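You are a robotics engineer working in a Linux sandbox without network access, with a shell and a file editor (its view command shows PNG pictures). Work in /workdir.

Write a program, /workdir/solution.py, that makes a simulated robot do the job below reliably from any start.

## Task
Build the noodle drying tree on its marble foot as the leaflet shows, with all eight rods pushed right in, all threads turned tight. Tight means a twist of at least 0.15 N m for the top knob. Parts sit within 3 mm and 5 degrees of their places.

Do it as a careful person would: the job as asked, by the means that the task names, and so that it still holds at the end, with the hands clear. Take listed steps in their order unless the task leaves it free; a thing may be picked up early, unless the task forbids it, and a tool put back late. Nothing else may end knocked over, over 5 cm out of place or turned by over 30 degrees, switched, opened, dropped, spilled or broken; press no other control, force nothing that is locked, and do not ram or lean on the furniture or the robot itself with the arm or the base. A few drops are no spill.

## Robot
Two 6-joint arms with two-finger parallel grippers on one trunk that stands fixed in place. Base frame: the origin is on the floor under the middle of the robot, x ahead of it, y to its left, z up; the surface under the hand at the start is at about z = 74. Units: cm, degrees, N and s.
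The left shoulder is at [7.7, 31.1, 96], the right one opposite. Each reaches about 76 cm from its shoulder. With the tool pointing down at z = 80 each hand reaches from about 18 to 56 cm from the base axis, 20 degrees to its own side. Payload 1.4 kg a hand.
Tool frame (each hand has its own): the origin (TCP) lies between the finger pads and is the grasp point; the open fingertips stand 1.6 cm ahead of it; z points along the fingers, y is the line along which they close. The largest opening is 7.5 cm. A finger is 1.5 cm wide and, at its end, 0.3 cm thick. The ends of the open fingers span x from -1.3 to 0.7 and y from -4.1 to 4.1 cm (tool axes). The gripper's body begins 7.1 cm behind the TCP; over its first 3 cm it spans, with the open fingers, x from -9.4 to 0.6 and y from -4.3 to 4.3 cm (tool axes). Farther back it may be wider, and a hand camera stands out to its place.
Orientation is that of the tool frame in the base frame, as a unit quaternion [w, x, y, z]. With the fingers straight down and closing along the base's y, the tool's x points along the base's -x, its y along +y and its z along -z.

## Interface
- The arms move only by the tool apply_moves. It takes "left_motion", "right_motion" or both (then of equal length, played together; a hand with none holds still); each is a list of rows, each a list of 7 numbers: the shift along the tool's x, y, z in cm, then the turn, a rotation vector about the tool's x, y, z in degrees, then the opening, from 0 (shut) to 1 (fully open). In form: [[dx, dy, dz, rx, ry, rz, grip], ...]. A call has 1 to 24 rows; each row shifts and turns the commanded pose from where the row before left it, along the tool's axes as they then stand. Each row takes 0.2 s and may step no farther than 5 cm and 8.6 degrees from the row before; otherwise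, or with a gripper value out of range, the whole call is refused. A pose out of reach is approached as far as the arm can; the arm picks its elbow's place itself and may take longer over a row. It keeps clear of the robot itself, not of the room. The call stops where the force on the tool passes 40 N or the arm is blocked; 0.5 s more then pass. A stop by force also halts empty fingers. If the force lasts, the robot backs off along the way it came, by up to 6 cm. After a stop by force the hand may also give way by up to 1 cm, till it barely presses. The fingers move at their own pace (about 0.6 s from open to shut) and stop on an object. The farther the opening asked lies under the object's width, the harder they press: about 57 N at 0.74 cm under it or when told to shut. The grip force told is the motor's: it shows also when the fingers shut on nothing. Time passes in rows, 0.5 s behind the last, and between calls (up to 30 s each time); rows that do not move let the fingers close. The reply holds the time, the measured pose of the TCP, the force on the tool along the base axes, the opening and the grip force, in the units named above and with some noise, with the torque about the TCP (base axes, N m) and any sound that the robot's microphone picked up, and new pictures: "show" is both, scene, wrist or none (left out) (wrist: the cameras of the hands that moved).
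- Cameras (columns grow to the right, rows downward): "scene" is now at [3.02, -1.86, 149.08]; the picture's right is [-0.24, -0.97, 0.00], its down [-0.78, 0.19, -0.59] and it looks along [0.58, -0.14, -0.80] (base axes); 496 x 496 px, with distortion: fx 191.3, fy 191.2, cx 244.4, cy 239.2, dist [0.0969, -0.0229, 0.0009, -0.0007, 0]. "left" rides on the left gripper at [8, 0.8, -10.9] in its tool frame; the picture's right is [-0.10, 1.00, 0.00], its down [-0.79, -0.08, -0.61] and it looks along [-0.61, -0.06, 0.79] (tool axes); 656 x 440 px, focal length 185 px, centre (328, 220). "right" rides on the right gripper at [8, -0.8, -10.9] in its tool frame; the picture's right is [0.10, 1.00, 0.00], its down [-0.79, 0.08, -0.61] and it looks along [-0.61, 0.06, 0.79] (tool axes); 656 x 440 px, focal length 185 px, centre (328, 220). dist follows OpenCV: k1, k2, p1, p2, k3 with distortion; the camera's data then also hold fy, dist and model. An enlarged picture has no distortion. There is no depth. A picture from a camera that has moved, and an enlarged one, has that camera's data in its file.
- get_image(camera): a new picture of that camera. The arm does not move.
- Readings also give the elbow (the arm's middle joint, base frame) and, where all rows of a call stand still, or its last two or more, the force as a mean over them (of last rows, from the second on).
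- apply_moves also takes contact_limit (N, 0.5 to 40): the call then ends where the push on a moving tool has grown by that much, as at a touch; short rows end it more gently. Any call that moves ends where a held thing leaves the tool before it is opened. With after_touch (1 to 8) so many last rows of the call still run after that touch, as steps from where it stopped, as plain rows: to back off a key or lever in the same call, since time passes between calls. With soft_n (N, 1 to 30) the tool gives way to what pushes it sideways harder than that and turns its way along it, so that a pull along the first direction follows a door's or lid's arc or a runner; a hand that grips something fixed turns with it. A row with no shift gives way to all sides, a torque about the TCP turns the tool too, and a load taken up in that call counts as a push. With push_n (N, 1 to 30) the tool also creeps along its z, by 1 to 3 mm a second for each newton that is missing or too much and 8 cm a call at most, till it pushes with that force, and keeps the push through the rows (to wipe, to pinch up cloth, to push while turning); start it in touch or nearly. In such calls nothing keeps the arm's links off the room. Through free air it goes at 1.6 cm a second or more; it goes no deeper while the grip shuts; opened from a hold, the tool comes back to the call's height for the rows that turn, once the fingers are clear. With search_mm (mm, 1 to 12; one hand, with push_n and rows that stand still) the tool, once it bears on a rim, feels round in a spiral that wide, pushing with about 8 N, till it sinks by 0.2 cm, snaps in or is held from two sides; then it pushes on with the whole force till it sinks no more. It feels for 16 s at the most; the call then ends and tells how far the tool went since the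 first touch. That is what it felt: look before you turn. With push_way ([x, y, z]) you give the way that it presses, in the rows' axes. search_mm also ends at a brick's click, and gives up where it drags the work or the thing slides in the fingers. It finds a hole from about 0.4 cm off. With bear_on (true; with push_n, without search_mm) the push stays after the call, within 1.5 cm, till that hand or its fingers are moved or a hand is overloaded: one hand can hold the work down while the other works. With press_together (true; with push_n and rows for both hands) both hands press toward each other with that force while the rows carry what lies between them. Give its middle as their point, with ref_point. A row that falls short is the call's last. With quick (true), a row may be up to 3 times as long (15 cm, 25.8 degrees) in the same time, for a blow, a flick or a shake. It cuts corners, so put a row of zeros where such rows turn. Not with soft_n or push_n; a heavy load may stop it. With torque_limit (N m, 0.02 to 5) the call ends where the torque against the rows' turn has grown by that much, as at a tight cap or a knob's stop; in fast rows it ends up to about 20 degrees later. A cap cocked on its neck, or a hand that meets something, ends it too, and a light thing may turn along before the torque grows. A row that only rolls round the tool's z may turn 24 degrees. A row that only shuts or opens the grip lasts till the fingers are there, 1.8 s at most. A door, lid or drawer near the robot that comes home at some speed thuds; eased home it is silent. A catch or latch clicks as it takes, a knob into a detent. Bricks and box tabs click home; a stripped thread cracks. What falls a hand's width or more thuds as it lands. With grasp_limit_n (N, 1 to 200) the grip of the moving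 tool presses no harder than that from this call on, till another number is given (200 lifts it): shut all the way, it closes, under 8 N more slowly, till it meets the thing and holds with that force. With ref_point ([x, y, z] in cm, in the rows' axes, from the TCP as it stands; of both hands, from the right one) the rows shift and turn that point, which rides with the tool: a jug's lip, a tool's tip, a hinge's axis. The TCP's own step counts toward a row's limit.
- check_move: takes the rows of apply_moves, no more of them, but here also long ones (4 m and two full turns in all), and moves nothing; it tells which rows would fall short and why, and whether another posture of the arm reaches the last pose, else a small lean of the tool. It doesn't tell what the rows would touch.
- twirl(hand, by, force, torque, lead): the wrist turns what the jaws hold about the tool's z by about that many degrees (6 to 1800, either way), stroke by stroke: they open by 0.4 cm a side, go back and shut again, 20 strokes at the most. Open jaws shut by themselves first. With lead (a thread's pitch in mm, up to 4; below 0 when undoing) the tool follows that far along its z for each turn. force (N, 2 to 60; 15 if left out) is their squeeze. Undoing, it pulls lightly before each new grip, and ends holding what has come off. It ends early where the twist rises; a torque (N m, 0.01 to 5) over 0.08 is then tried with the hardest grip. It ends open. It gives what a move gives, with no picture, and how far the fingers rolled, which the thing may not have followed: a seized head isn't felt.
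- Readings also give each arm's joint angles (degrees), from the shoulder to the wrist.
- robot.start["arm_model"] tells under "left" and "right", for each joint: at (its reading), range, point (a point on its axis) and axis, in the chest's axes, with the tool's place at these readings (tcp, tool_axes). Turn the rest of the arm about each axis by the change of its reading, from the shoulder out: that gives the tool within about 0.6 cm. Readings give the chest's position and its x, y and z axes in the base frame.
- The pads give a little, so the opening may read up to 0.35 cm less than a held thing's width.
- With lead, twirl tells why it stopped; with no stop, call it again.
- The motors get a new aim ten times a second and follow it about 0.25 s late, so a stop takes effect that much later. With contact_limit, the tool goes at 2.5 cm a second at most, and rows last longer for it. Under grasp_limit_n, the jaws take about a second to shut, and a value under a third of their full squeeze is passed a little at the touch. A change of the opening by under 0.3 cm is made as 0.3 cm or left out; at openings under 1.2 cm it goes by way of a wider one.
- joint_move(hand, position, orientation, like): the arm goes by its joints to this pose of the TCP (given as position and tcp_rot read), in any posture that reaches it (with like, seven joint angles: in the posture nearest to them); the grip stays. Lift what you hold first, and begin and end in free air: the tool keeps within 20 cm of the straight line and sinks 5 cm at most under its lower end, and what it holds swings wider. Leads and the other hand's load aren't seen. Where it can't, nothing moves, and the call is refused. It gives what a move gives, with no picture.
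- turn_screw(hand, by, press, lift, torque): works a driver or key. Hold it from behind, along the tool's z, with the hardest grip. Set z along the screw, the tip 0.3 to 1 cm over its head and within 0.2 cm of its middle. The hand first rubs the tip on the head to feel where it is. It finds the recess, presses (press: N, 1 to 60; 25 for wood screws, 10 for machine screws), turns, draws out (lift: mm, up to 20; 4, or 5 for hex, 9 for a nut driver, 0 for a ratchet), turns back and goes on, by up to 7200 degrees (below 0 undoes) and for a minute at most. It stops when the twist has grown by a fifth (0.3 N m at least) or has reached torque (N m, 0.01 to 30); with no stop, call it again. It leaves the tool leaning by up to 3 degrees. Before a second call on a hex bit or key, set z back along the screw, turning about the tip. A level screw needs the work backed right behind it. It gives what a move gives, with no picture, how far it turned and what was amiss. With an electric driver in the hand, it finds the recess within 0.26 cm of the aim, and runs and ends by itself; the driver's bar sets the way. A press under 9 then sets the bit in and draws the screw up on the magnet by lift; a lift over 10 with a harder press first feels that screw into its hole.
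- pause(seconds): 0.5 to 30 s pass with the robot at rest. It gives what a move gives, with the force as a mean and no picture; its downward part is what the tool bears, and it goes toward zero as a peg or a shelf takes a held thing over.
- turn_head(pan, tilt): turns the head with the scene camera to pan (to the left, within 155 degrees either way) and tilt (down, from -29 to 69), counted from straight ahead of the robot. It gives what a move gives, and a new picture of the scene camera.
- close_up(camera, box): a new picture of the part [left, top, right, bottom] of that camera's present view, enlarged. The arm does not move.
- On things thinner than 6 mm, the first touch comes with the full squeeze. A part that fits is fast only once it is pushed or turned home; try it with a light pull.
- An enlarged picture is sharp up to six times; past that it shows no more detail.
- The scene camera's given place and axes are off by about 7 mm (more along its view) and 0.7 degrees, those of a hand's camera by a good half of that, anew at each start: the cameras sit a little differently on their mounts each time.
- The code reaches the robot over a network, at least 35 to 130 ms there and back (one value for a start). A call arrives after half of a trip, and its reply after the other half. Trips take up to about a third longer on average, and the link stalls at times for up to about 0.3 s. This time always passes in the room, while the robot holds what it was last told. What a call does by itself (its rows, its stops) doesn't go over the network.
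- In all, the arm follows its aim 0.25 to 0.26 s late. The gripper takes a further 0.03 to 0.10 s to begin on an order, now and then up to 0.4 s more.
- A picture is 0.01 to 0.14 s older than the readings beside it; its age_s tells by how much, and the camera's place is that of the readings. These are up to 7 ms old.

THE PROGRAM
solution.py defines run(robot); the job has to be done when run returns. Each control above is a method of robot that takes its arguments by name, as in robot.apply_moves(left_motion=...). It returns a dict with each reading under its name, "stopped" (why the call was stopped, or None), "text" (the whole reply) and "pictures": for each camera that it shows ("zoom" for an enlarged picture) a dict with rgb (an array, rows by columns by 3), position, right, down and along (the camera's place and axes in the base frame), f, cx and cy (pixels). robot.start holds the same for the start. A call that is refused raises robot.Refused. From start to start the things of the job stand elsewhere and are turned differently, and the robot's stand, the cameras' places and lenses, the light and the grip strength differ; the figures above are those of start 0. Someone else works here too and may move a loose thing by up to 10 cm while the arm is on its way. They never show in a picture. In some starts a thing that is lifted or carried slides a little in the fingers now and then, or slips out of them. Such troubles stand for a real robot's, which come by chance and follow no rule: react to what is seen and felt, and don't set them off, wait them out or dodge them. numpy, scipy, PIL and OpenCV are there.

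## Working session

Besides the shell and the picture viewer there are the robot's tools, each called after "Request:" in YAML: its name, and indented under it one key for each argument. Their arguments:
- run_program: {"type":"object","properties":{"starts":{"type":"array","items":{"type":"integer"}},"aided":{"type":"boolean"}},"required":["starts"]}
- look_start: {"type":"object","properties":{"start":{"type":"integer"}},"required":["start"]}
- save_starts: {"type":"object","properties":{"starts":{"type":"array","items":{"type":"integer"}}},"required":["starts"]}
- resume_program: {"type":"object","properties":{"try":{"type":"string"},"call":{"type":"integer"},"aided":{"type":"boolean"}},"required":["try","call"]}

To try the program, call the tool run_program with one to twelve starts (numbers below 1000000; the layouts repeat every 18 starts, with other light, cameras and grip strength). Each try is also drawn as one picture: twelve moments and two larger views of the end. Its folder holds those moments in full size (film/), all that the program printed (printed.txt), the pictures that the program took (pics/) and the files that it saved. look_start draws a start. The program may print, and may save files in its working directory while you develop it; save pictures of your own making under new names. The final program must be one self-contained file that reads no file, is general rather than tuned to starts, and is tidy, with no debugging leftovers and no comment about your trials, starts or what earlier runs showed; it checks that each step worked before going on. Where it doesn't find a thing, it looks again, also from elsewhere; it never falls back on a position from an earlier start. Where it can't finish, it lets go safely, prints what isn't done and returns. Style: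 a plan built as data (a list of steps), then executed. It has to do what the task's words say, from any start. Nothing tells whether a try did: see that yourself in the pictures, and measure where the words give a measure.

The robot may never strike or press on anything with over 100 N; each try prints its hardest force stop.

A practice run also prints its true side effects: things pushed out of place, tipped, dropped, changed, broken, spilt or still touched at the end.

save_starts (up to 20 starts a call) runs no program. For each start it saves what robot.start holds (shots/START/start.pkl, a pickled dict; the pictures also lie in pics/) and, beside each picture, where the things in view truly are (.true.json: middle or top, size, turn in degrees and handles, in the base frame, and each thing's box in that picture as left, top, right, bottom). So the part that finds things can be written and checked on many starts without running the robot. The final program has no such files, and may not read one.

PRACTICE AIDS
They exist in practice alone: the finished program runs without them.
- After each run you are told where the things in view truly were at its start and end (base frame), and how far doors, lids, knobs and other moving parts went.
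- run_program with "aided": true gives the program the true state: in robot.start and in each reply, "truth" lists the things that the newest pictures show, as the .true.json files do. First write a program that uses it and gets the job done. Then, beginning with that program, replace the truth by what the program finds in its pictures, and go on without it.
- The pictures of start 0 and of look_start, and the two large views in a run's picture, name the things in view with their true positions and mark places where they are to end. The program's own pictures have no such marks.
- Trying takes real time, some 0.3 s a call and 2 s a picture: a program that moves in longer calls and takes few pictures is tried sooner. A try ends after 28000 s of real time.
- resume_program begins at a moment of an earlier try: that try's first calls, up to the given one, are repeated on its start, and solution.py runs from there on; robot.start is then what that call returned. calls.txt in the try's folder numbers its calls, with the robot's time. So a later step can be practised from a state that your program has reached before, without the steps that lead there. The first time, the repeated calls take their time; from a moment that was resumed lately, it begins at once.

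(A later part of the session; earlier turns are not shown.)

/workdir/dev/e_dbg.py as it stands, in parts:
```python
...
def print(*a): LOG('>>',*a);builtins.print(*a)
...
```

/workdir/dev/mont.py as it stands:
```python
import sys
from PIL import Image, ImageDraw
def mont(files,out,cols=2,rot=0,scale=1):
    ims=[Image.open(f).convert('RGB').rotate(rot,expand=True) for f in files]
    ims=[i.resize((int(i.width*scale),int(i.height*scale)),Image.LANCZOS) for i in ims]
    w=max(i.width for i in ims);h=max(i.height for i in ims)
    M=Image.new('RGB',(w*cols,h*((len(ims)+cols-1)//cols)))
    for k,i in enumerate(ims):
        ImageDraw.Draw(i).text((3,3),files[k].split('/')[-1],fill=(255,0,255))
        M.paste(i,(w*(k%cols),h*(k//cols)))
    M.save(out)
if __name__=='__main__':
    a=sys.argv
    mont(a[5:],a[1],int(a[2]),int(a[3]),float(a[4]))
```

```bash
cd /workdir; cat src/l_fit.py src/k_skills.py
```

```text
# ---------------------------------------------------------------- fitting a held part

class Fitting:
    """The filling of one seat. Heights count back along the seat's z axis."""

    def __init__(self, cell, step, place):
        self.cell, self.belief, self.step, self.place = cell, cell.belief, step, place
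        self.arm = self.name = self.grasp = None

    @property
    def helper(self):
        return self.cell.other(self.arm)

    @property
    def seat(self):
        return self.belief[self.step.base] @ self.place

    @property
    def tip(self):
        return self.arm.grip[:3, 3]

    def at(self, height, wiggle=np.eye(4)):
        return self.seat @ shift(z=height) @ wiggle @ inv(self.arm.grip)

    def height(self):
        return float((inv(self.seat) @ self.belief[self.name])[2, 3])

    def mouth(self, *heights):
        return apply(self.seat, [(0, 0, self.step.stroke + height) for height in heights])

    def look(self, camera, close=False, least=0.4):
        """Look at the seat's mouth and the part, or only its tip; tell which of the two were there."""
        points = self.mouth(-0.7, 1.5)
        if not close:
            points = np.vstack([points, apply(self.belief[self.name], shape_of(self.name).corners())])
        names = self.step.base, self.name
        return set(self.cell.look(camera, *names, points=points, margin=self.step.margin, least=least))

    def allow_play(self):
        """The post has play in the foot, and so has what is on it."""
        if self.step.base != 'foot':
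            self.belief.loosen('post', doubt(0.02, (0.25, 0.25, 0.7)))

    def allow_slide(self, cm, degrees):
        self.belief.loosen(self.name, doubt((cm, 0.01, cm), (0.1, degrees, 0.1), self.arm.tool))

    def choose_twin(self):
        return Reach(self.cell, self.arm, self.name).fitting(self.seat, self.step.stroke, inv(self.arm.grip))[1]

    def fetch(self):
        """Have the part in a hand, held so that it can go in."""
        cell, step = self.cell, self.step
        if not any(arm.held and kind_of(arm.held) == step.part for arm in cell.arms.values()):
            take(cell, way_to_take(cell, step.part, lambda: self.seat, step.stroke))
        self.arm = next(arm for arm in cell.arms.values() if arm.held)
        self.name = self.arm.held
        rest(self.helper)
        twin = self.choose_twin()
        if twin is None:
            put_away(cell, self.arm)
            raise Trouble(f'the {self.name} was held so that it could not be fitted')
        self.place, self.grasp = self.place @ twin, inv(self.arm.grip)

    def bring_helper(self):
        axis, mouth = self.seat[:3, 2], self.mouth(0, 0.7, 1.4, 2.5)
        sight = np.cross(np.cross(axis, mouth[0] - self.belief[self.arm.camera][:3, 3]), axis)
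        watch(self.cell, self.helper, mouth, across(axis, sight), skip=[self.name, self.step.base])

    def line_up(self):
        """Bring the part just before the mouth, seen from both hands."""
        arm, stroke, both = self.arm, self.step.stroke, {self.name, self.step.base}
        self.allow_play()
        self.allow_slide(0.25, 2.5)
        seen = self.look(arm.camera)
        if self.name not in seen:
            self.allow_slide(0.8, 9)
            seen |= self.look(arm.camera)
        if seen == both:
            arm.glide(self.at(stroke + 1.0))
        self.bring_helper()
        seen |= self.look(self.helper.camera)
        if self.step.base not in seen:
            raise Lost('foot', f'the {self.step.base} is not where it was')
        if self.name not in seen:
            put_away(self.cell, arm)
            raise Trouble(f'the {self.name} shifted in the fingers')
        arm.settle(self.at(stroke + 0.5), self.tip, within=0.15)
        for camera in (arm.camera, self.helper.camera):
            self.look(camera, close=True)

    def push(self, poses, force):
        self.arm.move(*poses, load=-force * self.seat[:3, 2], point=self.tip)

    def circle(self, height, radius, twist, turns=2):
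        angles = np.arange(6 * turns + 1) * 60
        sizes = np.r_[np.linspace(0.6, 1, len(angles) - 1), 0]
        return [self.at(height, pose(level(a) * radius * s, rot(Z * twist * s * np.sin(np.radians(a / 2)))))
                for a, s in zip(angles, sizes)]

    def enter(self):
        """Lead the part in by its chamfer; tell whether it went in."""
        stroke, goal = self.step.stroke, self.step.stroke - self.step.lead
        self.arm.settle(self.at(stroke + 0.3), self.tip, within=0.1)
        self.push([self.at(h) for h in np.arange(stroke, goal - 0.5, -0.2)], 0.5)
        for share, radius in ((0.3, 0.2), (0.6, 0.35)):
            if self.height() > goal:
                self.push(self.circle(self.height() - 0.4, radius, 2), share * self.step.force)
        return self.height() < goal

    def slide_home(self):
        """Push on, harder where it sticks, till the part stands under the full force."""
        force = 1.0
        for _ in range(30):
            before = self.height()
            stride = float(np.clip(before - 0.2, 0.4, 1.8))
            poses = [self.at(before - d) for d in np.linspace(0, stride, 5)[1:]]
            if force > 3 and before > 0.3:
                poses += self.circle(before - stride, 0.15, 1.5, turns=1)
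            self.push(poses, force)
            if before - self.height() > 0.4 * stride + 0.1 and self.height() > -1:
                force = max(1.0, force - 2)
            elif force < self.step.force:
                force = min(self.step.force, force + 3)
            else:
                break
        self.arm.move(self.at(max(self.height(), -self.step.give)))
        return self.height() < 0.45

    def back_out(self):
        self.arm.glide(self.at(self.step.stroke + 2.0), step=0.8)

    def let_go(self):
        self.grasp = inv(self.arm.grip)
        self.arm.release(self.step.base)
        self.arm.set_gap(gap_for(self.name))
        self.arm.glide(self.arm.tool @ shift(z=-RETREAT))

    def insert(self):
        """Bring the part to its seat and into it."""
        self.arm.travel(self.at(self.step.stroke + 2.5))
        for _ in range(4):
            self.line_up()
            if self.enter() and self.slide_home():
                return self.let_go()
            self.back_out()
        put_away(self.cell, self.arm)
        raise Trouble(f'the {self.name} would not go in')

    def check(self, *expected):
        """Look for the part where it was let go, at one height after another; gives its height over the seat."""
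        belief, cameras = self.belief, (self.arm.camera, self.helper.camera)
        self.allow_play()
        for second_view, height in itertools.product((False, True), expected):
            belief.put(self.name, self.place @ shift(z=height), doubt((0.06, 0.06, 0.35), (1, 1, 1.5), self.place),
                       self.step.base)
            if second_view:
                corners = apply(belief[self.name], shape_of(self.name).corners())
                watch(self.cell, self.helper, corners, along(corners[0] - arm_base(self.helper.hand)), [self.name])
            if any([self.name in self.look(camera, least=0.55) for camera in cameras]):
                return self.height()
        raise Lost(self.name, f'the {self.name} did not stay in its place')

    def finish(self):
        """Make sure that the part is right home; if it is not, take hold again and push."""
        arm = self.arm
        for _ in range(3):
            if self.check(0, self.height()) < self.step.leeway:
                return
            hold = self.belief[self.name] @ self.grasp
            arm.set_gap(gap_for(self.name))
            arm.travel(hold @ shift(z=-RETREAT))
            arm.settle(hold @ shift(z=-RETREAT), within=0.15)
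            arm.glide(hold)
            grip_part(arm, self.name)
            self.slide_home()
            self.let_go()
        raise Missing(f'the {self.name} does not go right home')

    def run(self):
        """Go on from wherever the last attempt got to."""
        find(self.cell, 'foot')
        if self.belief.parents.get(self.name) != self.step.base:
            self.fetch()
            try:
                self.insert()
            except Slipped:
                if norm((inv(self.seat) @ self.belief[self.name])[:2, 3]) > 0.6 or self.height() > self.step.stroke + 1:
                    raise
                print(f'The {self.name} slipped at the mouth of its seat.')
                self.belief.attach(self.name, self.step.base)
                self.arm.set_gap(gap_for(self.name))
                self.arm.glide(self.arm.tool @ shift(z=-RETREAT))
        self.finish()
# ---------------------------------------------------------------- taking parts and setting them down

def rename_axes(belief, name, T):
    """Describe a symmetric part by T, another of its equal frames."""
    slot, before = belief.slots[name], belief.values[name]
    belief.values[name] = before @ inv(belief[name]) @ T
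    change = np.eye(len(belief.cov))
    change[slot, slot] = lever(belief.values[name][:3, 3] - before[:3, 3])
    belief.cov = change @ belief.cov @ change.T


def close_on(arm, name, squeeze=200):
    """Shut the fingers, and make sure that they hold the part."""
    arm.set_gap(0, grasp_limit_n=squeeze)
    width = HOLDING[kind_of(name)].width
    if not width - 0.5 < arm.gap < width + 0.25:
        arm.set_gap(gap_for(name))
        arm.glide(arm.tool @ shift(z=-RETREAT))
        text = f'the fingers missed the {name}'
        raise Trouble(text) if arm.belief.parents[name] else Lost(name, text)


def grip_part(arm, name):
    """Shut the fingers on a part; the pads centre it and square it to themselves."""
    close_on(arm, name)
    belief, arm.held = arm.belief, name
    belief.attach(name, arm.hand)
    belief.loosen(name, doubt((0.08, 0.3, 0.08), (3, 1, 3), arm.tool))
    grip = arm.grip
    along_part = -grip[:3, 3] @ grip[:3, 2]
    axis = grip[:3, 2] * (1, 0, 1)
    side = grip[:3, 0] if HOLDING[kind_of(name)].turns > 4 else np.cross(Y, axis) * np.sign(grip[1, 1])
    squared = frame(apply(grip, (0, 0, along_part)) * (1, 0, 1), axis, side) @ shift(z=-along_part)
    carry = lever(arm.tool[:3, 3] - belief[name][:3, 3])
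    information = carry.T @ firmness((np.inf, 0.02, np.inf), (0.3, np.inf, 0.3), arm.tool) @ carry
    belief.relate(name, arm.hand, arm.tool @ squared, information)


def take(cell, choice):
    """Pick a part up in the chosen way."""
    belief, arm, name, grasp = cell.belief, choice.arm, choice.name, turn(Z, choice.skew) @ choice.grasp
    cell.tried.setdefault(name, []).append((arm.hand, grasp))
    rename_axes(belief, name, choice.place)
    rest(cell.other(arm))
    arm.opening = gap_for(name) / OPEN
    for go, height in ((arm.travel, HOVER), (arm.glide, 2.0)):
        go(above(belief[name] @ grasp, height))
        if not cell.look(arm.camera, name, least=0.5):
            belief.loosen(name, lying_doubt(kind_of(name), belief[name], 0.7, 0.2, 1.5, 4))
            if not cell.look(arm.camera, name, least=0.6):
                raise Lost(name, f'the {name} is not where it was')
    arm.settle(above(belief[name] @ grasp, 2.0), within=0.15)
    arm.glide(belief[name] @ grasp, step=1.0)
    grip_part(arm, name)
    belief.loosen(name, doubt(0, (0, 0, 0.6 * choice.skew), belief[name]))
    arm.glide(above(arm.tool, HOVER))


def set_down(cell, choice):
    """Put the held part on the table in the chosen way."""
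    arm, place = choice.arm, choice.place @ turn(Z, choice.skew)
    rest(cell.other(arm))
    arm.travel(above(place @ inv(arm.grip), HOVER))
    arm.glide(shift(z=0.6) @ place @ inv(arm.grip))
    arm.glide(shift(z=-0.15) @ place @ inv(arm.grip), step=0.15)
    name = arm.release(None)
    arm.set_gap(gap_for(name))
    arm.glide(above(arm.tool, HOVER))
    cell.unsure.add(name)


def put_away(cell, arm):
    """Set the held part down where that is easy; the longer the search, the less is asked."""
    reach, best = Reach(cell, arm, arm.held), Choice(np.inf)
    for k, place in enumerate(free_places(cell, arm.held, arm.tool[:3, 3])):
        best = min(best, reach.choose(place, [(0, inv(arm.grip))]))
        if best.cost < k / 20:
            break
    if best.arm is None:
        raise Trouble(f'there is no place to set the {arm.held} down')
    set_down(cell, best)


def relay(cell, name, price):
    """Move a part to a free place for which a price is low; tell whether there was a way to."""
    reaches = [Reach(cell, arm, name) for arm in cell.arms.values()]
    here, best = cell.belief[name], (np.inf, None)
    grasps = [reach.grasps(functools.partial(reach.taking, here)) for reach in reaches]
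    for k, place in enumerate(free_places(cell, name, here[:3, 3]) if any(grasps) else ()):
        first = min(reach.choose(place, some) for reach, some in zip(reaches, grasps))
        if first.cost < best[0]:
            best = min(best, (first.cost + price(place), first), key=lambda b: b[0])
        if best[0] < 3 + k / 20:
            break
    if first := best[1]:
        take(cell, Reach(cell, first.arm, name).choose(here, [(0, first.grasp)]))
        set_down(cell, first)
    return bool(first)


def rearrange(cell, name, errand):
    """Lay a part so that it suits an errand; if it is hemmed in, move the nearest other part away first."""
    own = KDTree(apply(cell.belief[name], part_points(kind_of(name))))

    def distance(other, place):
        return own.query(apply(place, part_points(kind_of(other))))[0].min()

    if relay(cell, name, lambda place: errand.choose(name, place).cost):
        return
    others = [other for other in PARTS + RODS if other != name and cell.knows(other) and not cell.belief.parents[other]]
    for gap, other in sorted((distance(other, cell.belief[other]), other) for other in others):
        if gap < 10:
            find(cell, other)
            if relay(cell, other, lambda place: 0 if distance(other, place) > 12 else np.inf):
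                return
    raise Missing(f'the {name} lies where it cannot be taken')


def loose_parts(cell, kind):
    """The parts of a kind that may be taken next, made sure of; one that has strayed comes first."""
    names = [name for name in PARTS + RODS if kind_of(name) == kind and not cell.belief.parents.get(name)]
    for name in names:
        if cell.knows(name) and name in cell.unsure and inspect(cell, name):
            return [name]
    if not any(map(cell.knows, names)):
        find(cell, names[0])
    return list(filter(cell.knows, names))


def way_to_take(cell, kind, seat, stroke, moved=None):
    """Choose a part and a grasp that will serve to fit it, laying things out anew where there is none."""
    for arm in cell.arms.values():
        if arm.held:
            put_away(cell, arm)
    for _ in range(4):
        names = loose_parts(cell, kind)
        errand = Errand(cell, names[0], seat(), stroke, moved)
        choices = [errand.choose(name, cell.belief[name]) for name in names]
        if min(choices).arm:
            return min(choices, key=lambda c: c.cost - 0.02 * norm(c.place[:3, 3] - arm_base('right')) if c.arm else np.inf)
        rearrange(cell, names[0], errand)
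    raise Missing(f'the {kind} could not be taken so that it fits')
```

```bash
cd /workdir; cat src/j_hold.py src/n_steps.py
```

```text
# ---------------------------------------------------------------- ways to hold a part

@dataclass(frozen=True)
class Holding:
    """How a kind of part may be held: lean from its axis, height on it, depth short of the TCP."""
    width: float
    leans: tuple
    heights: tuple
    depths: tuple
    turns: int = 4
    length: float = 0.0    # given where either end may be up
    skews: tuple = (0,)    # degrees by which the fingers may be askew of its faces as they shut

    @functools.cache
    def twins(self, flips=True):
        """The moves that leave the part looking the same."""
        twins = [turn(Z, 360 * k / self.turns) for k in range(self.turns)]
        if self.length and flips:
            twins += [S @ shift(z=self.length) @ turn(Y, 180) for S in twins]
        return twins


UPRIGHT_LEANS = (35, 25, 15, 45, 55, 65, 80, 95, 110, 125, 0, -15, -30, -45, -60, -75, -90, -110)
LONG_LEANS = (65, 58, 75, 85, 95, 105, 120, -60, -80, -100, -120)
SKEWS = (0, -7, 7, -13, 13)
HUB_HOLDING = Holding(6.0, (35, 25, 15, 45, 55, 70, 90, 0, -15, -30), (1.7,), (0.2, 0.6, 1.0), length=HUB_HEIGHT)
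HOLDING = {
    'stick': Holding(1.0, LONG_LEANS, (8, 7, 9.5, 11), (0.7, 1.0, 1.3), skews=SKEWS),
    'post': Holding(2.4, LONG_LEANS, (9, 8, 10.5, 12, 13.5), (0.7, 1.0, 1.3), skews=SKEWS),
    'dark hub': HUB_HOLDING, 'red hub': HUB_HOLDING,
    'spacer': Holding(2.6, UPRIGHT_LEANS[:-2], (2.0,), (0.2, 0.6, 1.0), length=SPACER_HEIGHT),
    'knob': Holding(3.25, UPRIGHT_LEANS, (2.1,), (0.0, 0.4, 0.8), turns=24),
    'rod': Holding(1.0, (75, 60, 90, 105, 118, 130, -75, -60, -95), (7.5, 6, 9.5, 5), (0.7, 1.25), 24, ROD_LENGTH),
}
HOVER, RETREAT = 5.0, 3.5


def above(T, distance):
    """A tool pose drawn away from the table, halfway between straight up and straight back."""
    return pose(distance * unit(Z - T[:3, 2])) @ T


def gap_for(name):
    return min(OPEN, HOLDING[kind_of(name)].width + 1.6)


@functools.cache
def grasps_of(kind):
    """Tool poses in a part's frame, each with a cost; the first of each list is liked best."""
    holding, grasps = HOLDING[kind], []
    palm = gripper_shape(OPEN).solids[-2:] + CAMERA_SOLIDS
    for lean, height, depth in itertools.product(holding.leans, holding.heights, holding.depths):
        cost = min(abs(lean - holding.leans[0]) / 60, 0.9) + abs(height - holding.heights[0]) / 8
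        grasp = shift(z=height) @ aimed((0, 0, 0), 0, lean) @ shift(z=-depth)
        if min(solid.distance(apply(inv(grasp), part_points(kind))).min() for solid in palm) > 0.3:
            grasps.append((cost + abs(depth - holding.depths[0]) / 2, grasp))
    return grasps


class Reach:
    """What the ways of handling one part cost one arm, with the other arm out of the way."""

    def __init__(self, cell, arm, name, moved=None):
        self.arm, self.name, self.holding = arm, name, HOLDING[kind_of(name)]
        self.body, self.room = Body(arm.hand, gap_for(name), fingers=2.5), cell.room(moved={name: None, **(moved or {})})
        self.tried = [grasp for hand, grasp in cell.tried.get(name, ()) if hand == arm.hand]

    def cheapest(self, choices, limit=np.inf):
        """Of (cost, tool poses, label) choices, the one that costs least, as (cost, label)."""
        priced = []
        for cost, poses, label in choices:
            spare = self.arm.spare(poses[0])
            spare = min(spare, *map(self.arm.spare, poses[1:])) if spare > 2 else spare
            if spare > 2:
                priced.append((cost + 2.5 * np.exp(-(spare - 2) / 7), poses, label))
        best = (limit, None)
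        for cost, poses, label in sorted(priced, key=lambda c: c[0]):
            if cost < best[0]:
                clearance = self.body.clearances([joints_for(self.arm.hand, T) for T in poses], self.room).min()
                cost += 2.5 * np.exp(-(clearance - 0.5) / 0.7) if clearance > 0.5 else np.inf
                best = (cost, label) if cost < best[0] else best
        return best if best[1] is not None else (np.inf, None)

    def taking(self, place, grasp, limit=np.inf):
        """The best twin and skew for taking the part at a place, or setting it down there, with a grasp."""
        ways = itertools.product(self.holding.twins(), self.holding.skews)
        poses = [(place @ S @ turn(Z, skew) @ grasp, S, skew) for S, skew in ways]
        return self.cheapest([(2 * abs(T[2, 1]) + abs(skew) / 20, [T, above(T, HOVER)], (S, skew))
                              for T, S, skew in poses if T[2, 2] < 0.1 and abs(T[2, 1]) < 0.45], limit)

    def fitting(self, seat, stroke, grasp):
        """The best twin for fitting the part so held into its seat, and for drawing the hand back."""
        lifted = seat @ shift(z=stroke + 2.5)
        return self.cheapest([(0.0, [lifted @ S @ grasp, seat @ S @ grasp, seat @ S @ grasp @ shift(z=-RETREAT)], S)
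                              for S in self.holding.twins(flips=False)])

    def grasps(self, price):
        """The grasps for which a price is finite, with that added to their cost; those tried before cost more."""
        priced = [(cost + price(grasp)[0] + 0.8 * sum(angle(grasp[:3, 2], old[:3, 2]) < 8 for old in self.tried), grasp)
                  for cost, grasp in grasps_of(kind_of(self.name))]
        return sorted((g for g in priced if np.isfinite(g[0])), key=lambda g: g[0])

    def choose(self, place, grasps):
        """Of some priced grasps, the one that best suits a place as well."""
        best = Choice(np.inf)
        for cost, grasp in grasps:
            taking, way = self.taking(place, grasp, best.cost - cost) if cost < best.cost else (np.inf, None)
            if way:
                best = Choice(cost + taking, self.arm, self.name, place @ way[0], way[1], grasp)
        return best


@dataclass(order=True)
class Choice:
    """An arm, the pose of a part on the table, and the skew and grasp with which it is held there."""
    cost: float
    arm: Arm = field(default=None, compare=False)
    name: str = field(default=None, compare=False)
    place: np.ndarray = field(default=None, compare=False)
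    skew: float = field(default=0.0, compare=False)
    grasp: np.ndarray = field(default=None, compare=False)


class Errand:
    """The grasps with which a kind of part can go into a seat, supposing that some things have moved."""

    def __init__(self, cell, name, seat, stroke, moved=None):
        self.cell, self.moved = cell, moved
        reaches = [Reach(cell, arm, name, moved) for arm in cell.arms.values()]
        self.grasps = {reach.arm: reach.grasps(functools.partial(reach.fitting, seat, stroke)) for reach in reaches}

    def choose(self, name, place):
        return min(Reach(self.cell, arm, name, self.moved).choose(place, grasps) for arm, grasps in self.grasps.items())


def resting_turns(kind):
    """The ways in which a kind of part may be set down."""
    upright = [] if kind in ('stick', 'post', 'rod') else [0] if kind == 'knob' else [0, 30, 60]
    lying = [] if 'hub' in kind or kind == 'knob' else range(0, 180 if HOLDING[kind].length else 360, 30)
    return [rot(Z * way) for way in upright] + [rot(Z * way) @ rot(Y * 90) for way in lying]


def free_places(cell, name, near):
    """Poses in which a part may be set down, well clear of all else; those near a point come first."""
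    kind, room = kind_of(name), cell.room(moved={name: None})
    shape, things, kept = SHAPES[kind], KDTree(room.points[:, :2]), []

    def is_free(T):
        points = apply(T, part_points(kind))
        for top, halves in room.slabs:
            beside = (np.abs(apply(inv(top), points)[:, :2]) - halves).max(axis=1)
            if beside.min() < 1.5 and (beside.max() > -1.5 or min(halves) < 9):
                return False
        return cell.table.distance(points).max() < -6.5 and things.query(points[:, :2])[0].min() > 3.5

    for spot_at in sorted(grid(np.arange(24, 57, 2.0), np.arange(-50, 51, 2.0), [TABLE]), key=lambda p: norm(p - near)):
        if all(norm(spot_at - other) > 6 for other in kept):
            places = list(filter(is_free, (pose(spot_at, R) @ pose(-shape.middle) for R in resting_turns(kind))))
            kept += [spot_at] * bool(places)
            yield from (shift(z=-room.drop(apply(T, shape.corners()))) @ T for T in places)
# ---------------------------------------------------------------- the plan

@dataclass
class Step:
    """One picture of the leaflet. Lengths are in cm, along the way on which the part goes in."""
    text: str
    part: str
    base: str
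    seats: list            # the part's poses in the base's frame
    stroke: float          # from the mouth to the seat
    lead: float            # once this far in, the part has found its way
    margin: float          # what to take into a picture around the mouth
    force: float = 7.0     # N, the firmest push
    give: float = 0.1      # how far the seat gives way to a push
    leeway: float = 0.3    # how far the part may seem to be short of its seat
    skill: type = Fitting


def onto_post(text, part, height, degrees=0, **more):
    seat = shift(z=SHOULDER + height) @ turn(Z, degrees)
    return Step(text, part, 'post', [seat], POST_LENGTH - SHOULDER - height, **more)


def rods_into(hub, floor):
    seats = [frame(level(90 * k) * floor + Z * HUB_HEIGHT / 2, level(90 * k), Z) for k in range(4)]
    return Step(f'push four rods into the {hub}', 'rod', hub, seats, HUB_RADIUS - floor, 1.3, 3.0,
                force=2.5, give=0.3, leeway=0.18)


PLAN = [
    Step('stand the lifting stick in the foot', 'stick', 'foot', [shift(*STICK_HOLE, -STICK_HOLE_DEPTH)],
         STICK_HOLE_DEPTH, 0.8, 2.0),
    Step('stand the post in the foot', 'post', 'foot', [shift(z=-POST_HOLE_DEPTH)], POST_HOLE_DEPTH, 0.8, 2.6),
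    onto_post('slide the dark hub onto the post', 'dark hub', 0, lead=2.0, margin=3.8),
    onto_post('slide the spacer onto the post', 'spacer', HUB_HEIGHT, lead=2.0, margin=2.4),
    onto_post('slide the red hub onto the post', 'red hub', HUB_HEIGHT + SPACER_HEIGHT, 45, lead=2.0, margin=3.8),
    onto_post('screw the knob on tight', 'knob', 2 * HUB_HEIGHT + SPACER_HEIGHT, lead=0.2, margin=2.4,
              force=4.0, leeway=0.2, skill=Screwing),
    rods_into('dark hub', 0.8),
    rods_into('red hub', 1.13),
]


def persist(cell, action, tries=6):
    """Carry an action out; after a trouble, take stock and try again."""
    for left in reversed(range(tries)):
        try:
            return action()
        except Missing:
            raise
        except Trouble as trouble:
            print(f'Trouble: {trouble}.')
            if not left:
                raise
            if isinstance(trouble, Lost):
                cell.forget(trouble.name)
                spot(cell, scene_from_above(cell), trouble.name)


def get_ready(cell):
    for arm in cell.arms.values():
        arm.glide(shift(z=max(0, 96 - arm.tool[2, 3])) @ arm.tool)
    survey(cell)
    for arm in cell.arms.values():
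        persist(cell, lambda: (cell.knows('foot') or find(cell, 'foot'), calibrate(cell, arm)))
    for name in PARTS:
        if not cell.knows(name):
            persist(cell, lambda: find(cell, name))


def lay_out(cell, steps):
    """While nothing stands in the way yet, move the parts that could not be taken in their turn."""
    built = {}
    for step in steps:
        seat = built.get(step.base, cell.belief[step.base]) @ step.seats[0]
        persist(cell, lambda: way_to_take(cell, step.part, lambda: seat, step.stroke, built))
        built[step.part] = seat


def carry_out(cell, step):
    """Fill a step's seats, those first that are farthest from the left arm."""
    def distance(seat):
        return norm(apply(cell.belief[step.base] @ seat, 10 * Z) - arm_base('left'))

    for seat in sorted(step.seats, key=distance, reverse=True):
        persist(cell, step.skill(cell, step, seat).run)


def stand_clear(cell):
    """Set down whatever is held, and take the hands away."""
    for arm in cell.arms.values():
        try:
            if arm.held:
                put_away(cell, arm)
            rest(arm)
        except (Trouble, cell.robot.Refused) as trouble:
            print(f'The {arm.hand} hand is not clear: {trouble}.')


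def run(robot):
    cell, to_do = Cell(robot), list(PLAN)
    try:
        get_ready(cell)
        lay_out(cell, [step for step in PLAN if step.part in PARTS])
        while to_do:
            carry_out(cell, to_do[0])
            print(f'Done: {to_do.pop(0).text}.')
    except (Trouble, robot.Refused) as trouble:
        print(f'Stopped: {trouble}.')
    stand_clear(cell)
    for step in to_do:
        print(f'Not done: {step.text}.')
```

```bash
cd /workdir; awk '/checkpoint rod/{n++} n>=5' runs/032_start18/dbg.txt | cut -c1-190 | head -90; echo "marble foot middle [48.9, -7.3, 75.6]" >/dev/null; python3 -c "
import math
for p in [(54.1,-13.6),(55.1,-2.0),(41.1,-6.8),(49.8,.5),(48,-15.1),(56.7,-8.2)]: print(math.hypot(p[0]-48.9,p[1]+7.3))"
```

```text
== checkpoint rod [3] call 532
TAKE c532 cpu134 rod 8 right cost 2.17 [-1.1   0.    5.41] skew 0 lean 118
  fit220 c536 right rod 8 sup 0.71 n 184 d [-0.33  0.14  0.97 -1.18  0.14 -0.09]
  fit221 c538 right rod 8 sup 0.72 n 184 d [-0.03  0.06  0.03  0.21 -0.08  0.01]
c542 t901 cpu136 taken right p [31.47 18.01 82.58] F [ 0.5  2.9 -0.1] gap 0.85 [ 0.12  0.   -0.24  0.01  0.11 -0.  ]
  fit222 c545 right red hub sup 0.77 n 87 d [-0.22  0.11 -0.11  0.3  -0.08 -0.79]
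  fit223 c545 right rod 8 sup 0.78 n 113 d [ 0.19 -0.11 -0.01  0.39  0.26  0.79]
  fit224 c549 left  red hub sup 0.87 n 138 d [ 0.1   0.1  -0.02 -0.36  0.23 -0.02]
  fit225 c549 left  rod 8 sup 0.89 n 120 d [ 0.23 -0.03 -0.05 -1.11 -0.86 -2.49]
  fit226 c551 right red hub sup 0.85 n 119 d [-0.05 -0.    0.1   0.22  0.13 -0.12]
  fit227 c551 right rod 8 sup 0.67 n 23 d [ 0.01  0.    0.01 -0.03 -0.03  0.02]
  fit228 c552 left  red hub sup 0.84 n 168 d [-0.04  0.05 -0.01 -0.06  0.18 -0.  ]
  fit229 c552 left  rod 8 sup 0.91 n 54 d [ 0.06 -0.03 -0.05 -0.11 -0.11 -0.29]
c552 t919 cpu140 lined right p [ 54.22 -14.48  97.67] F [ 1.9  0.7 -0.7] gap 0.85 [ 0.05  0.03  2.28 -0.35  0.06  0.21] doubt [0.07 0.03 0.02 0.26 0.28 0.36]
c557 t926 cpu140  push 0.5 n9 right p [ 52.83 -12.71  97.68] F [ 0.5  0.5 -0.1] gap 0.85 [ 0.09  0.11  0.03  0.05  0.61 -0.25]
c558 t927 cpu140  push 1.0 n4 right p [ 52.3  -12.11  97.77] F [ 1.2 -0.7 -0.8] gap 0.85 [ 0.02  0.17 -0.78 -0.16  0.79  0.2 ]
c559 t929 cpu140  push 1.0 n4 right p [ 51.86 -11.85  97.9 ] F [ 0.3 -0.2 -1.1] gap 0.85 [-0.13  0.18 -1.25 -0.25  0.18  0.16]
c560 t930 cpu140  push 2.5 n4 right p [ 51.7  -11.61  97.91] F [ 2.8 -1.5  1.1] gap 0.85 [-0.04  0.19 -1.53 -0.28 -0.42  0.05]
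  fit230 c564 right red hub sup 0.91 n 173 d [-0.   -0.09 -0.    0.03 -0.1   0.23]
  fit231 c564 right rod 8 sup 0.84 n 57 d [ 0.1  -0.05  0.04  2.47  2.14 -0.64]
  fit232 c565 left  red hub sup 0.86 n 153 d [ 0.07  0.06 -0.01 -0.11  0.27 -0.46]
  fit233 c565 left  rod 8 sup 0.89 n 117 d [ 0.11 -0.3   0.02  0.33  0.35  0.4 ]
c565 t933 cpu141 CHECK rod 8 right p [ 49.63 -12.85  99.55] F [ 0.9 -0.3  0.3] gap 2.56 [-0.02  0.04  0.22  2.86  1.57 -0.06] doubt [0.06 0.07 0.03]
c572 t942 cpu141  push 1.0 n4 right p [ 52.28 -12.06  97.74] F [0.3 1.1 0.1] gap 0.85 [-0.02  0.17 -0.79 -0.13  1.33 -0.07]
c573 t943 cpu141  push 1.0 n4 right p [ 51.91 -11.79  97.85] F [ 0.9 -1.   0.3] gap 0.85 [-0.06  0.2  -1.23 -0.28  0.24  0.33]
c574 t945 cpu141  push 2.5 n4 right p [ 51.66 -11.6   97.92] F [ 2.2 -1.4 -0.4] gap 0.85 [-0.11  0.21 -1.53 -0.46 -0.1   0.23]
  fit234 c578 right red hub sup 0.91 n 166 d [-0.01 -0.02 -0.    0.03 -0.18 -0.08]
  fit235 c578 right rod 8 sup 0.84 n 62 d [ 0.17 -0.13  0.04  2.57  2.2  -0.9 ]
  fit236 c579 left  red hub sup 0.88 n 148 d [ 0.02  0.12 -0.   -0.15  0.14 -0.2 ]
  fit237 c579 left  rod 8 sup 0.89 n 116 d [ 0.04 -0.22  0.02  0.22  0.12  0.2 ]
c579 t948 cpu142 CHECK rod 8 right p [ 49.62 -13.12  99.64] F [ 1.6  0.6 -0.3] gap 2.56 [-0.02  0.04  0.21  3.15  1.11  0.01] doubt [0.06 0.06 0.03]
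c587 t957 cpu142  push 1.0 n4 right p [ 52.29 -12.06  97.6 ] F [-1.2 -1.9  0.9] gap 0.86 [ 0.05  0.12 -0.69  0.21  0.97  0.07]
c588 t958 cpu142  push 1.0 n4 right p [ 51.84 -11.73  97.77] F [ 0.5 -0.3 -0.3] gap 0.86 [-0.07  0.17 -1.22 -0.23  0.26  0.36]
c589 t960 cpu142  push 2.5 n4 right p [ 51.6  -11.48  97.83] F [ 2.4 -2.1  1.5] gap 0.86 [-0.09  0.18 -1.56 -0.51  0.01  0.36]
  fit238 c593 right red hub sup 0.91 n 167 d [ 0.01  0.01 -0.02  0.   -0.11  0.08]
  fit239 c593 right rod 8 sup 0.83 n 61 d [ 0.08 -0.03  0.03  2.44  2.08 -0.66]
  fit240 c594 left  red hub sup 0.86 n 150 d [-0.01  0.07  0.03 -0.14  0.11 -0.02]
  fit241 c594 left  rod 8 sup 0.88 n 116 d [ 0.07 -0.27  0.04  0.2   0.04  0.36]
c594 t963 cpu143 CHECK rod 8 right p [ 49.58 -13.08  99.52] F [ 0.8 -0.4 -0.1] gap 2.56 [-0.04  0.03  0.18  2.87  1.29  0.08] doubt [0.06 0.06 0.03]
== checkpoint rod [0] call 594
TAKE c594 cpu145 rod 2 left cost 0.91 [-1.21  0.    7.82] skew 0 lean 75
  fit242 c597 left  rod 2 sup 0.89 n 166 d [-0.15  0.1  -0.18 -0.28  0.19 -0.35]
  fit243 c599 left  rod 2 sup 0.90 n 166 d [ 0.01 -0.06 -0.1   0.07  0.03 -0.14]
c603 t983 cpu146 taken left p [52.21 20.13 82.26] F [ 0.4 -0.6 -1. ] gap 0.86 [-0.23  0.    0.07 -0.08 -0.17 -0.02]
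  fit244 c605 left  red hub sup 0.89 n 145 d [ 0.08 -0.05  0.01 -0.24  0.06  0.02]
  fit245 c605 left  rod 2 sup 0.80 n 98 d [ 0.04 -0.24 -0.03  0.11 -0.2   0.65]
  fit246 c609 right red hub sup 0.85 n 118 d [ 0.   -0.23 -0.02  0.4   0.12  0.03]
  fit247 c609 right rod 2 sup 0.78 n 44 d [ 0.11 -0.09  0.03  0.13 -0.22  0.46]
  fit248 c614 left  red hub sup 0.85 n 162 d [-0.03  0.1   0.03 -0.23  0.01  0.17]
  fit249 c614 left  rod 2 sup 0.84 n 47 d [ 0.01 -0.03 -0.04  0.13 -0.14  0.15]
  fit250 c615 right red hub sup 0.82 n 192 d [-0.05 -0.   -0.03  0.12  0.12  0.04]
  fit251 c615 right rod 2 sup 0.76 n 41 d [ 0.06 -0.05 -0.01 -0.01 -0.01  0.02]
c615 t998 cpu148 lined left p [56.72  0.89 97.44] F [ 0.9 -0.6 -0.6] gap 0.86 [-0.07  0.05  2.31  0.01  0.05  0.1 ] doubt [0.03 0.04 0.02 0.28 0.27 0.39]
c618 t1004 cpu148  push 0.5 n9 left p [54.94 -0.71 97.54] F [ 0.9  0.  -0.5] gap 0.86 [-0.09 -0.07 -0.1  -0.19  0.47  0.04]
c619 t1005 cpu148  push 1.0 n4 left p [54.27 -1.21 97.61] F [ 0.6  0.4 -0.4] gap 0.86 [-0.22 -0.14 -0.94 -0.4   0.88  0.02]
c620 t1007 cpu148  push 1.0 n4 left p [54.04 -1.62 97.74] F [ 1.3  0.  -0.4] gap 0.86 [-0.   -0.2  -1.36  0.43  0.14 -0.39]
c621 t1008 cpu148  push 2.5 n4 left p [53.83 -1.8  97.83] F [1.9 1.5 0.5] gap 0.86 [-0.03 -0.25 -1.64  0.73  0.18 -0.72]
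  fit252 c625 left  red hub sup 0.78 n 137 d [-0.03  0.16  0.02 -0.33 -0.1   0.07]
  fit253 c625 left  rod 2 sup 0.89 n 135 d [ 0.22  0.05  0.02 -1.83  2.15 -0.75]
  fit254 c626 right red hub sup 0.84 n 157 d [-0.02 -0.01  0.01  0.21  0.01  0.05]
  fit255 c626 right rod 2 sup 0.77 n 109 d [ 0.14  0.09  0.02 -0.19  0.14 -0.56]
c626 t1011 cpu149 CHECK rod 2 left p [53.43  1.59 98.54] F [ 1.  -1.2  0.1] gap 2.57 [ 0.02 -0.04  0.2  -2.44  1.51  0.  ] doubt [0.06 0.05 0.02]
c633 t1019 cpu149  push 1.0 n4 left p [54.56 -0.64 97.66] F [ 1.8 -0.5  0.1] gap 0.86 [-0.29 -0.1  -0.53 -0.15  1.12 -0.05]
c634 t1021 cpu149  push 1.0 n4 left p [54.2  -1.05 97.75] F [ 2.  -0.9 -0.2] gap 0.86 [-0.15 -0.19 -1.05 -0.04  0.44 -0.06]
c635 t1022 cpu149  push 2.5 n4 left p [53.95 -1.37 97.92] F [ 5.1  0.4 -0.2] gap 0.86 [-0.06 -0.29 -1.44  0.59  0.04 -0.56]
  fit256 c639 left  red hub sup 0.77 n 161 d [-0.05  0.11  0.1  -0.24 -0.04 -0.12]
  fit257 c639 left  rod 2 sup 0.90 n 135 d [ 0.25  0.08  0.04 -1.76  2.06 -0.76]
  fit258 c640 right red hub sup 0.84 n 157 d [-0.04 -0.03 -0.01  0.21  0.01  0.14]
  fit259 c640 right rod 2 sup 0.78 n 109 d [ 0.14  0.05 -0.   -0.08  0.09 -0.09]
c640 t1025 cpu150 CHECK rod 2 left p [53.19  2.36 98.5 ] F [ 2.7 -0.7 -0.2] gap 2.56 [ 0.04 -0.05  0.22 -2.33  1.1  -0.  ] doubt [0.06 0.06 0.02]
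c646 t1033 cpu150  push 1.0 n4 left p [54.63 -0.58 97.67] F [ 1.8 -0.3  0.5] gap 0.85 [-0.15 -0.09 -0.53 -0.04  0.69 -0.04]
c647 t1034 cpu150  push 1.0 n4 left p [54.27 -0.96 97.74] F [ 2.4 -0.2  0.5] gap 0.85 [-0.14 -0.2  -1.06 -0.19  0.86 -0.39]
c648 t1036 cpu150  push 2.5 n4 left p [54.01 -1.24 97.85] F [1.9 1.4 0.4] gap 0.85 [-0.04 -0.25 -1.42  0.21  0.23 -0.39]
  fit260 c652 left  red hub sup 0.77 n 173 d [-0.09  0.14 -0.04 -0.03 -0.11 -0.05]
  fit261 c652 left  rod 2 sup 0.88 n 133 d [ 0.07 -0.01  0.02 -1.75  2.04  0.23]
  fit262 c653 right red hub sup 0.84 n 160 d [ 0.01 -0.11 -0.01  0.37  0.01 -0.12]
  fit263 c653 right rod 2 sup 0.78 n 109 d [ 0.17  0.11  0.02 -0.37  0.14 -1.17]
c653 t1039 cpu152 CHECK rod 2 left p [53.59  2.49 98.82] F [ 2.8 -0.2 -0.2] gap 2.56 [ 0.01 -0.02  0.19 -2.63  1.32 -0.09] doubt [0.06 0.05 0.02]
c659 t1046 cpu152  push 1.0 n4 left p [54.51 -0.45 97.62] F [0.5 0.9 0.2] gap 0.81 [-0.21 -0.03 -0.53 -0.17  1.01 -0.14]
c660 t1048 cpu152  push 1.0 n4 left p [54.15 -0.89 97.85] F [ 3.2 -0.5 -1.4] gap 0.81 [-0.12 -0.24 -1.08  0.08  0.64 -0.32]
c661 t1049 cpu152  push 2.5 n4 left p [53.93 -1.11 97.87] F [ 4.   1.7 -0.2] gap 0.81 [-0.05 -0.24 -1.38  0.34  0.28 -0.81]
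>> Stopped: the rod 2 does not go right home.
>> Not done: push four rods into the red hub.
8.16884324736373
8.156592425762122
7.81600921186765
7.85175139698144
7.85175139698144
7.851751396981444
```

```bash
cd /workdir; python3 dev/mont.py /tmp/m.png 2 0 1 runs/032_start18/fit_{260,261,262,263}.jpg; grep CHECK runs/03[02]*/dbg.txt | grep rod | sed 's/.*start\([0-9]*\).*gap [0-9.]* \[/\1 /' | awk '{a[$1]=a[$1]" "$4} END{for(k in a) print k,a[k]}'
```

```text
18  0.03 0.06 0.1 0.05 0.22 0.21 0.18 0.2 0.22 0.19
19  0.01 0.1 0.06 0.05 0.16 0.05 0.06 0.08
20  0.06 0.06 0.1 0.16 0.04 0.1 0.06 0.12
25  0.07 0.12 0.06 0.07 0.11 0.08 0.08 0.09
26  0.07 0.11 0.09 0.08 0.03 0.05 0.12 0.15
27  -0.03 0.17 0.09 0.11 0.07 0.18 0.09 0.08
28  -0. 0.12 0.07 0.17 -0.03 0.4 0.03 0.14 0.03
30  0.13 0.07 0.16 0.11 0.14 0.08 0.04 0.18
```

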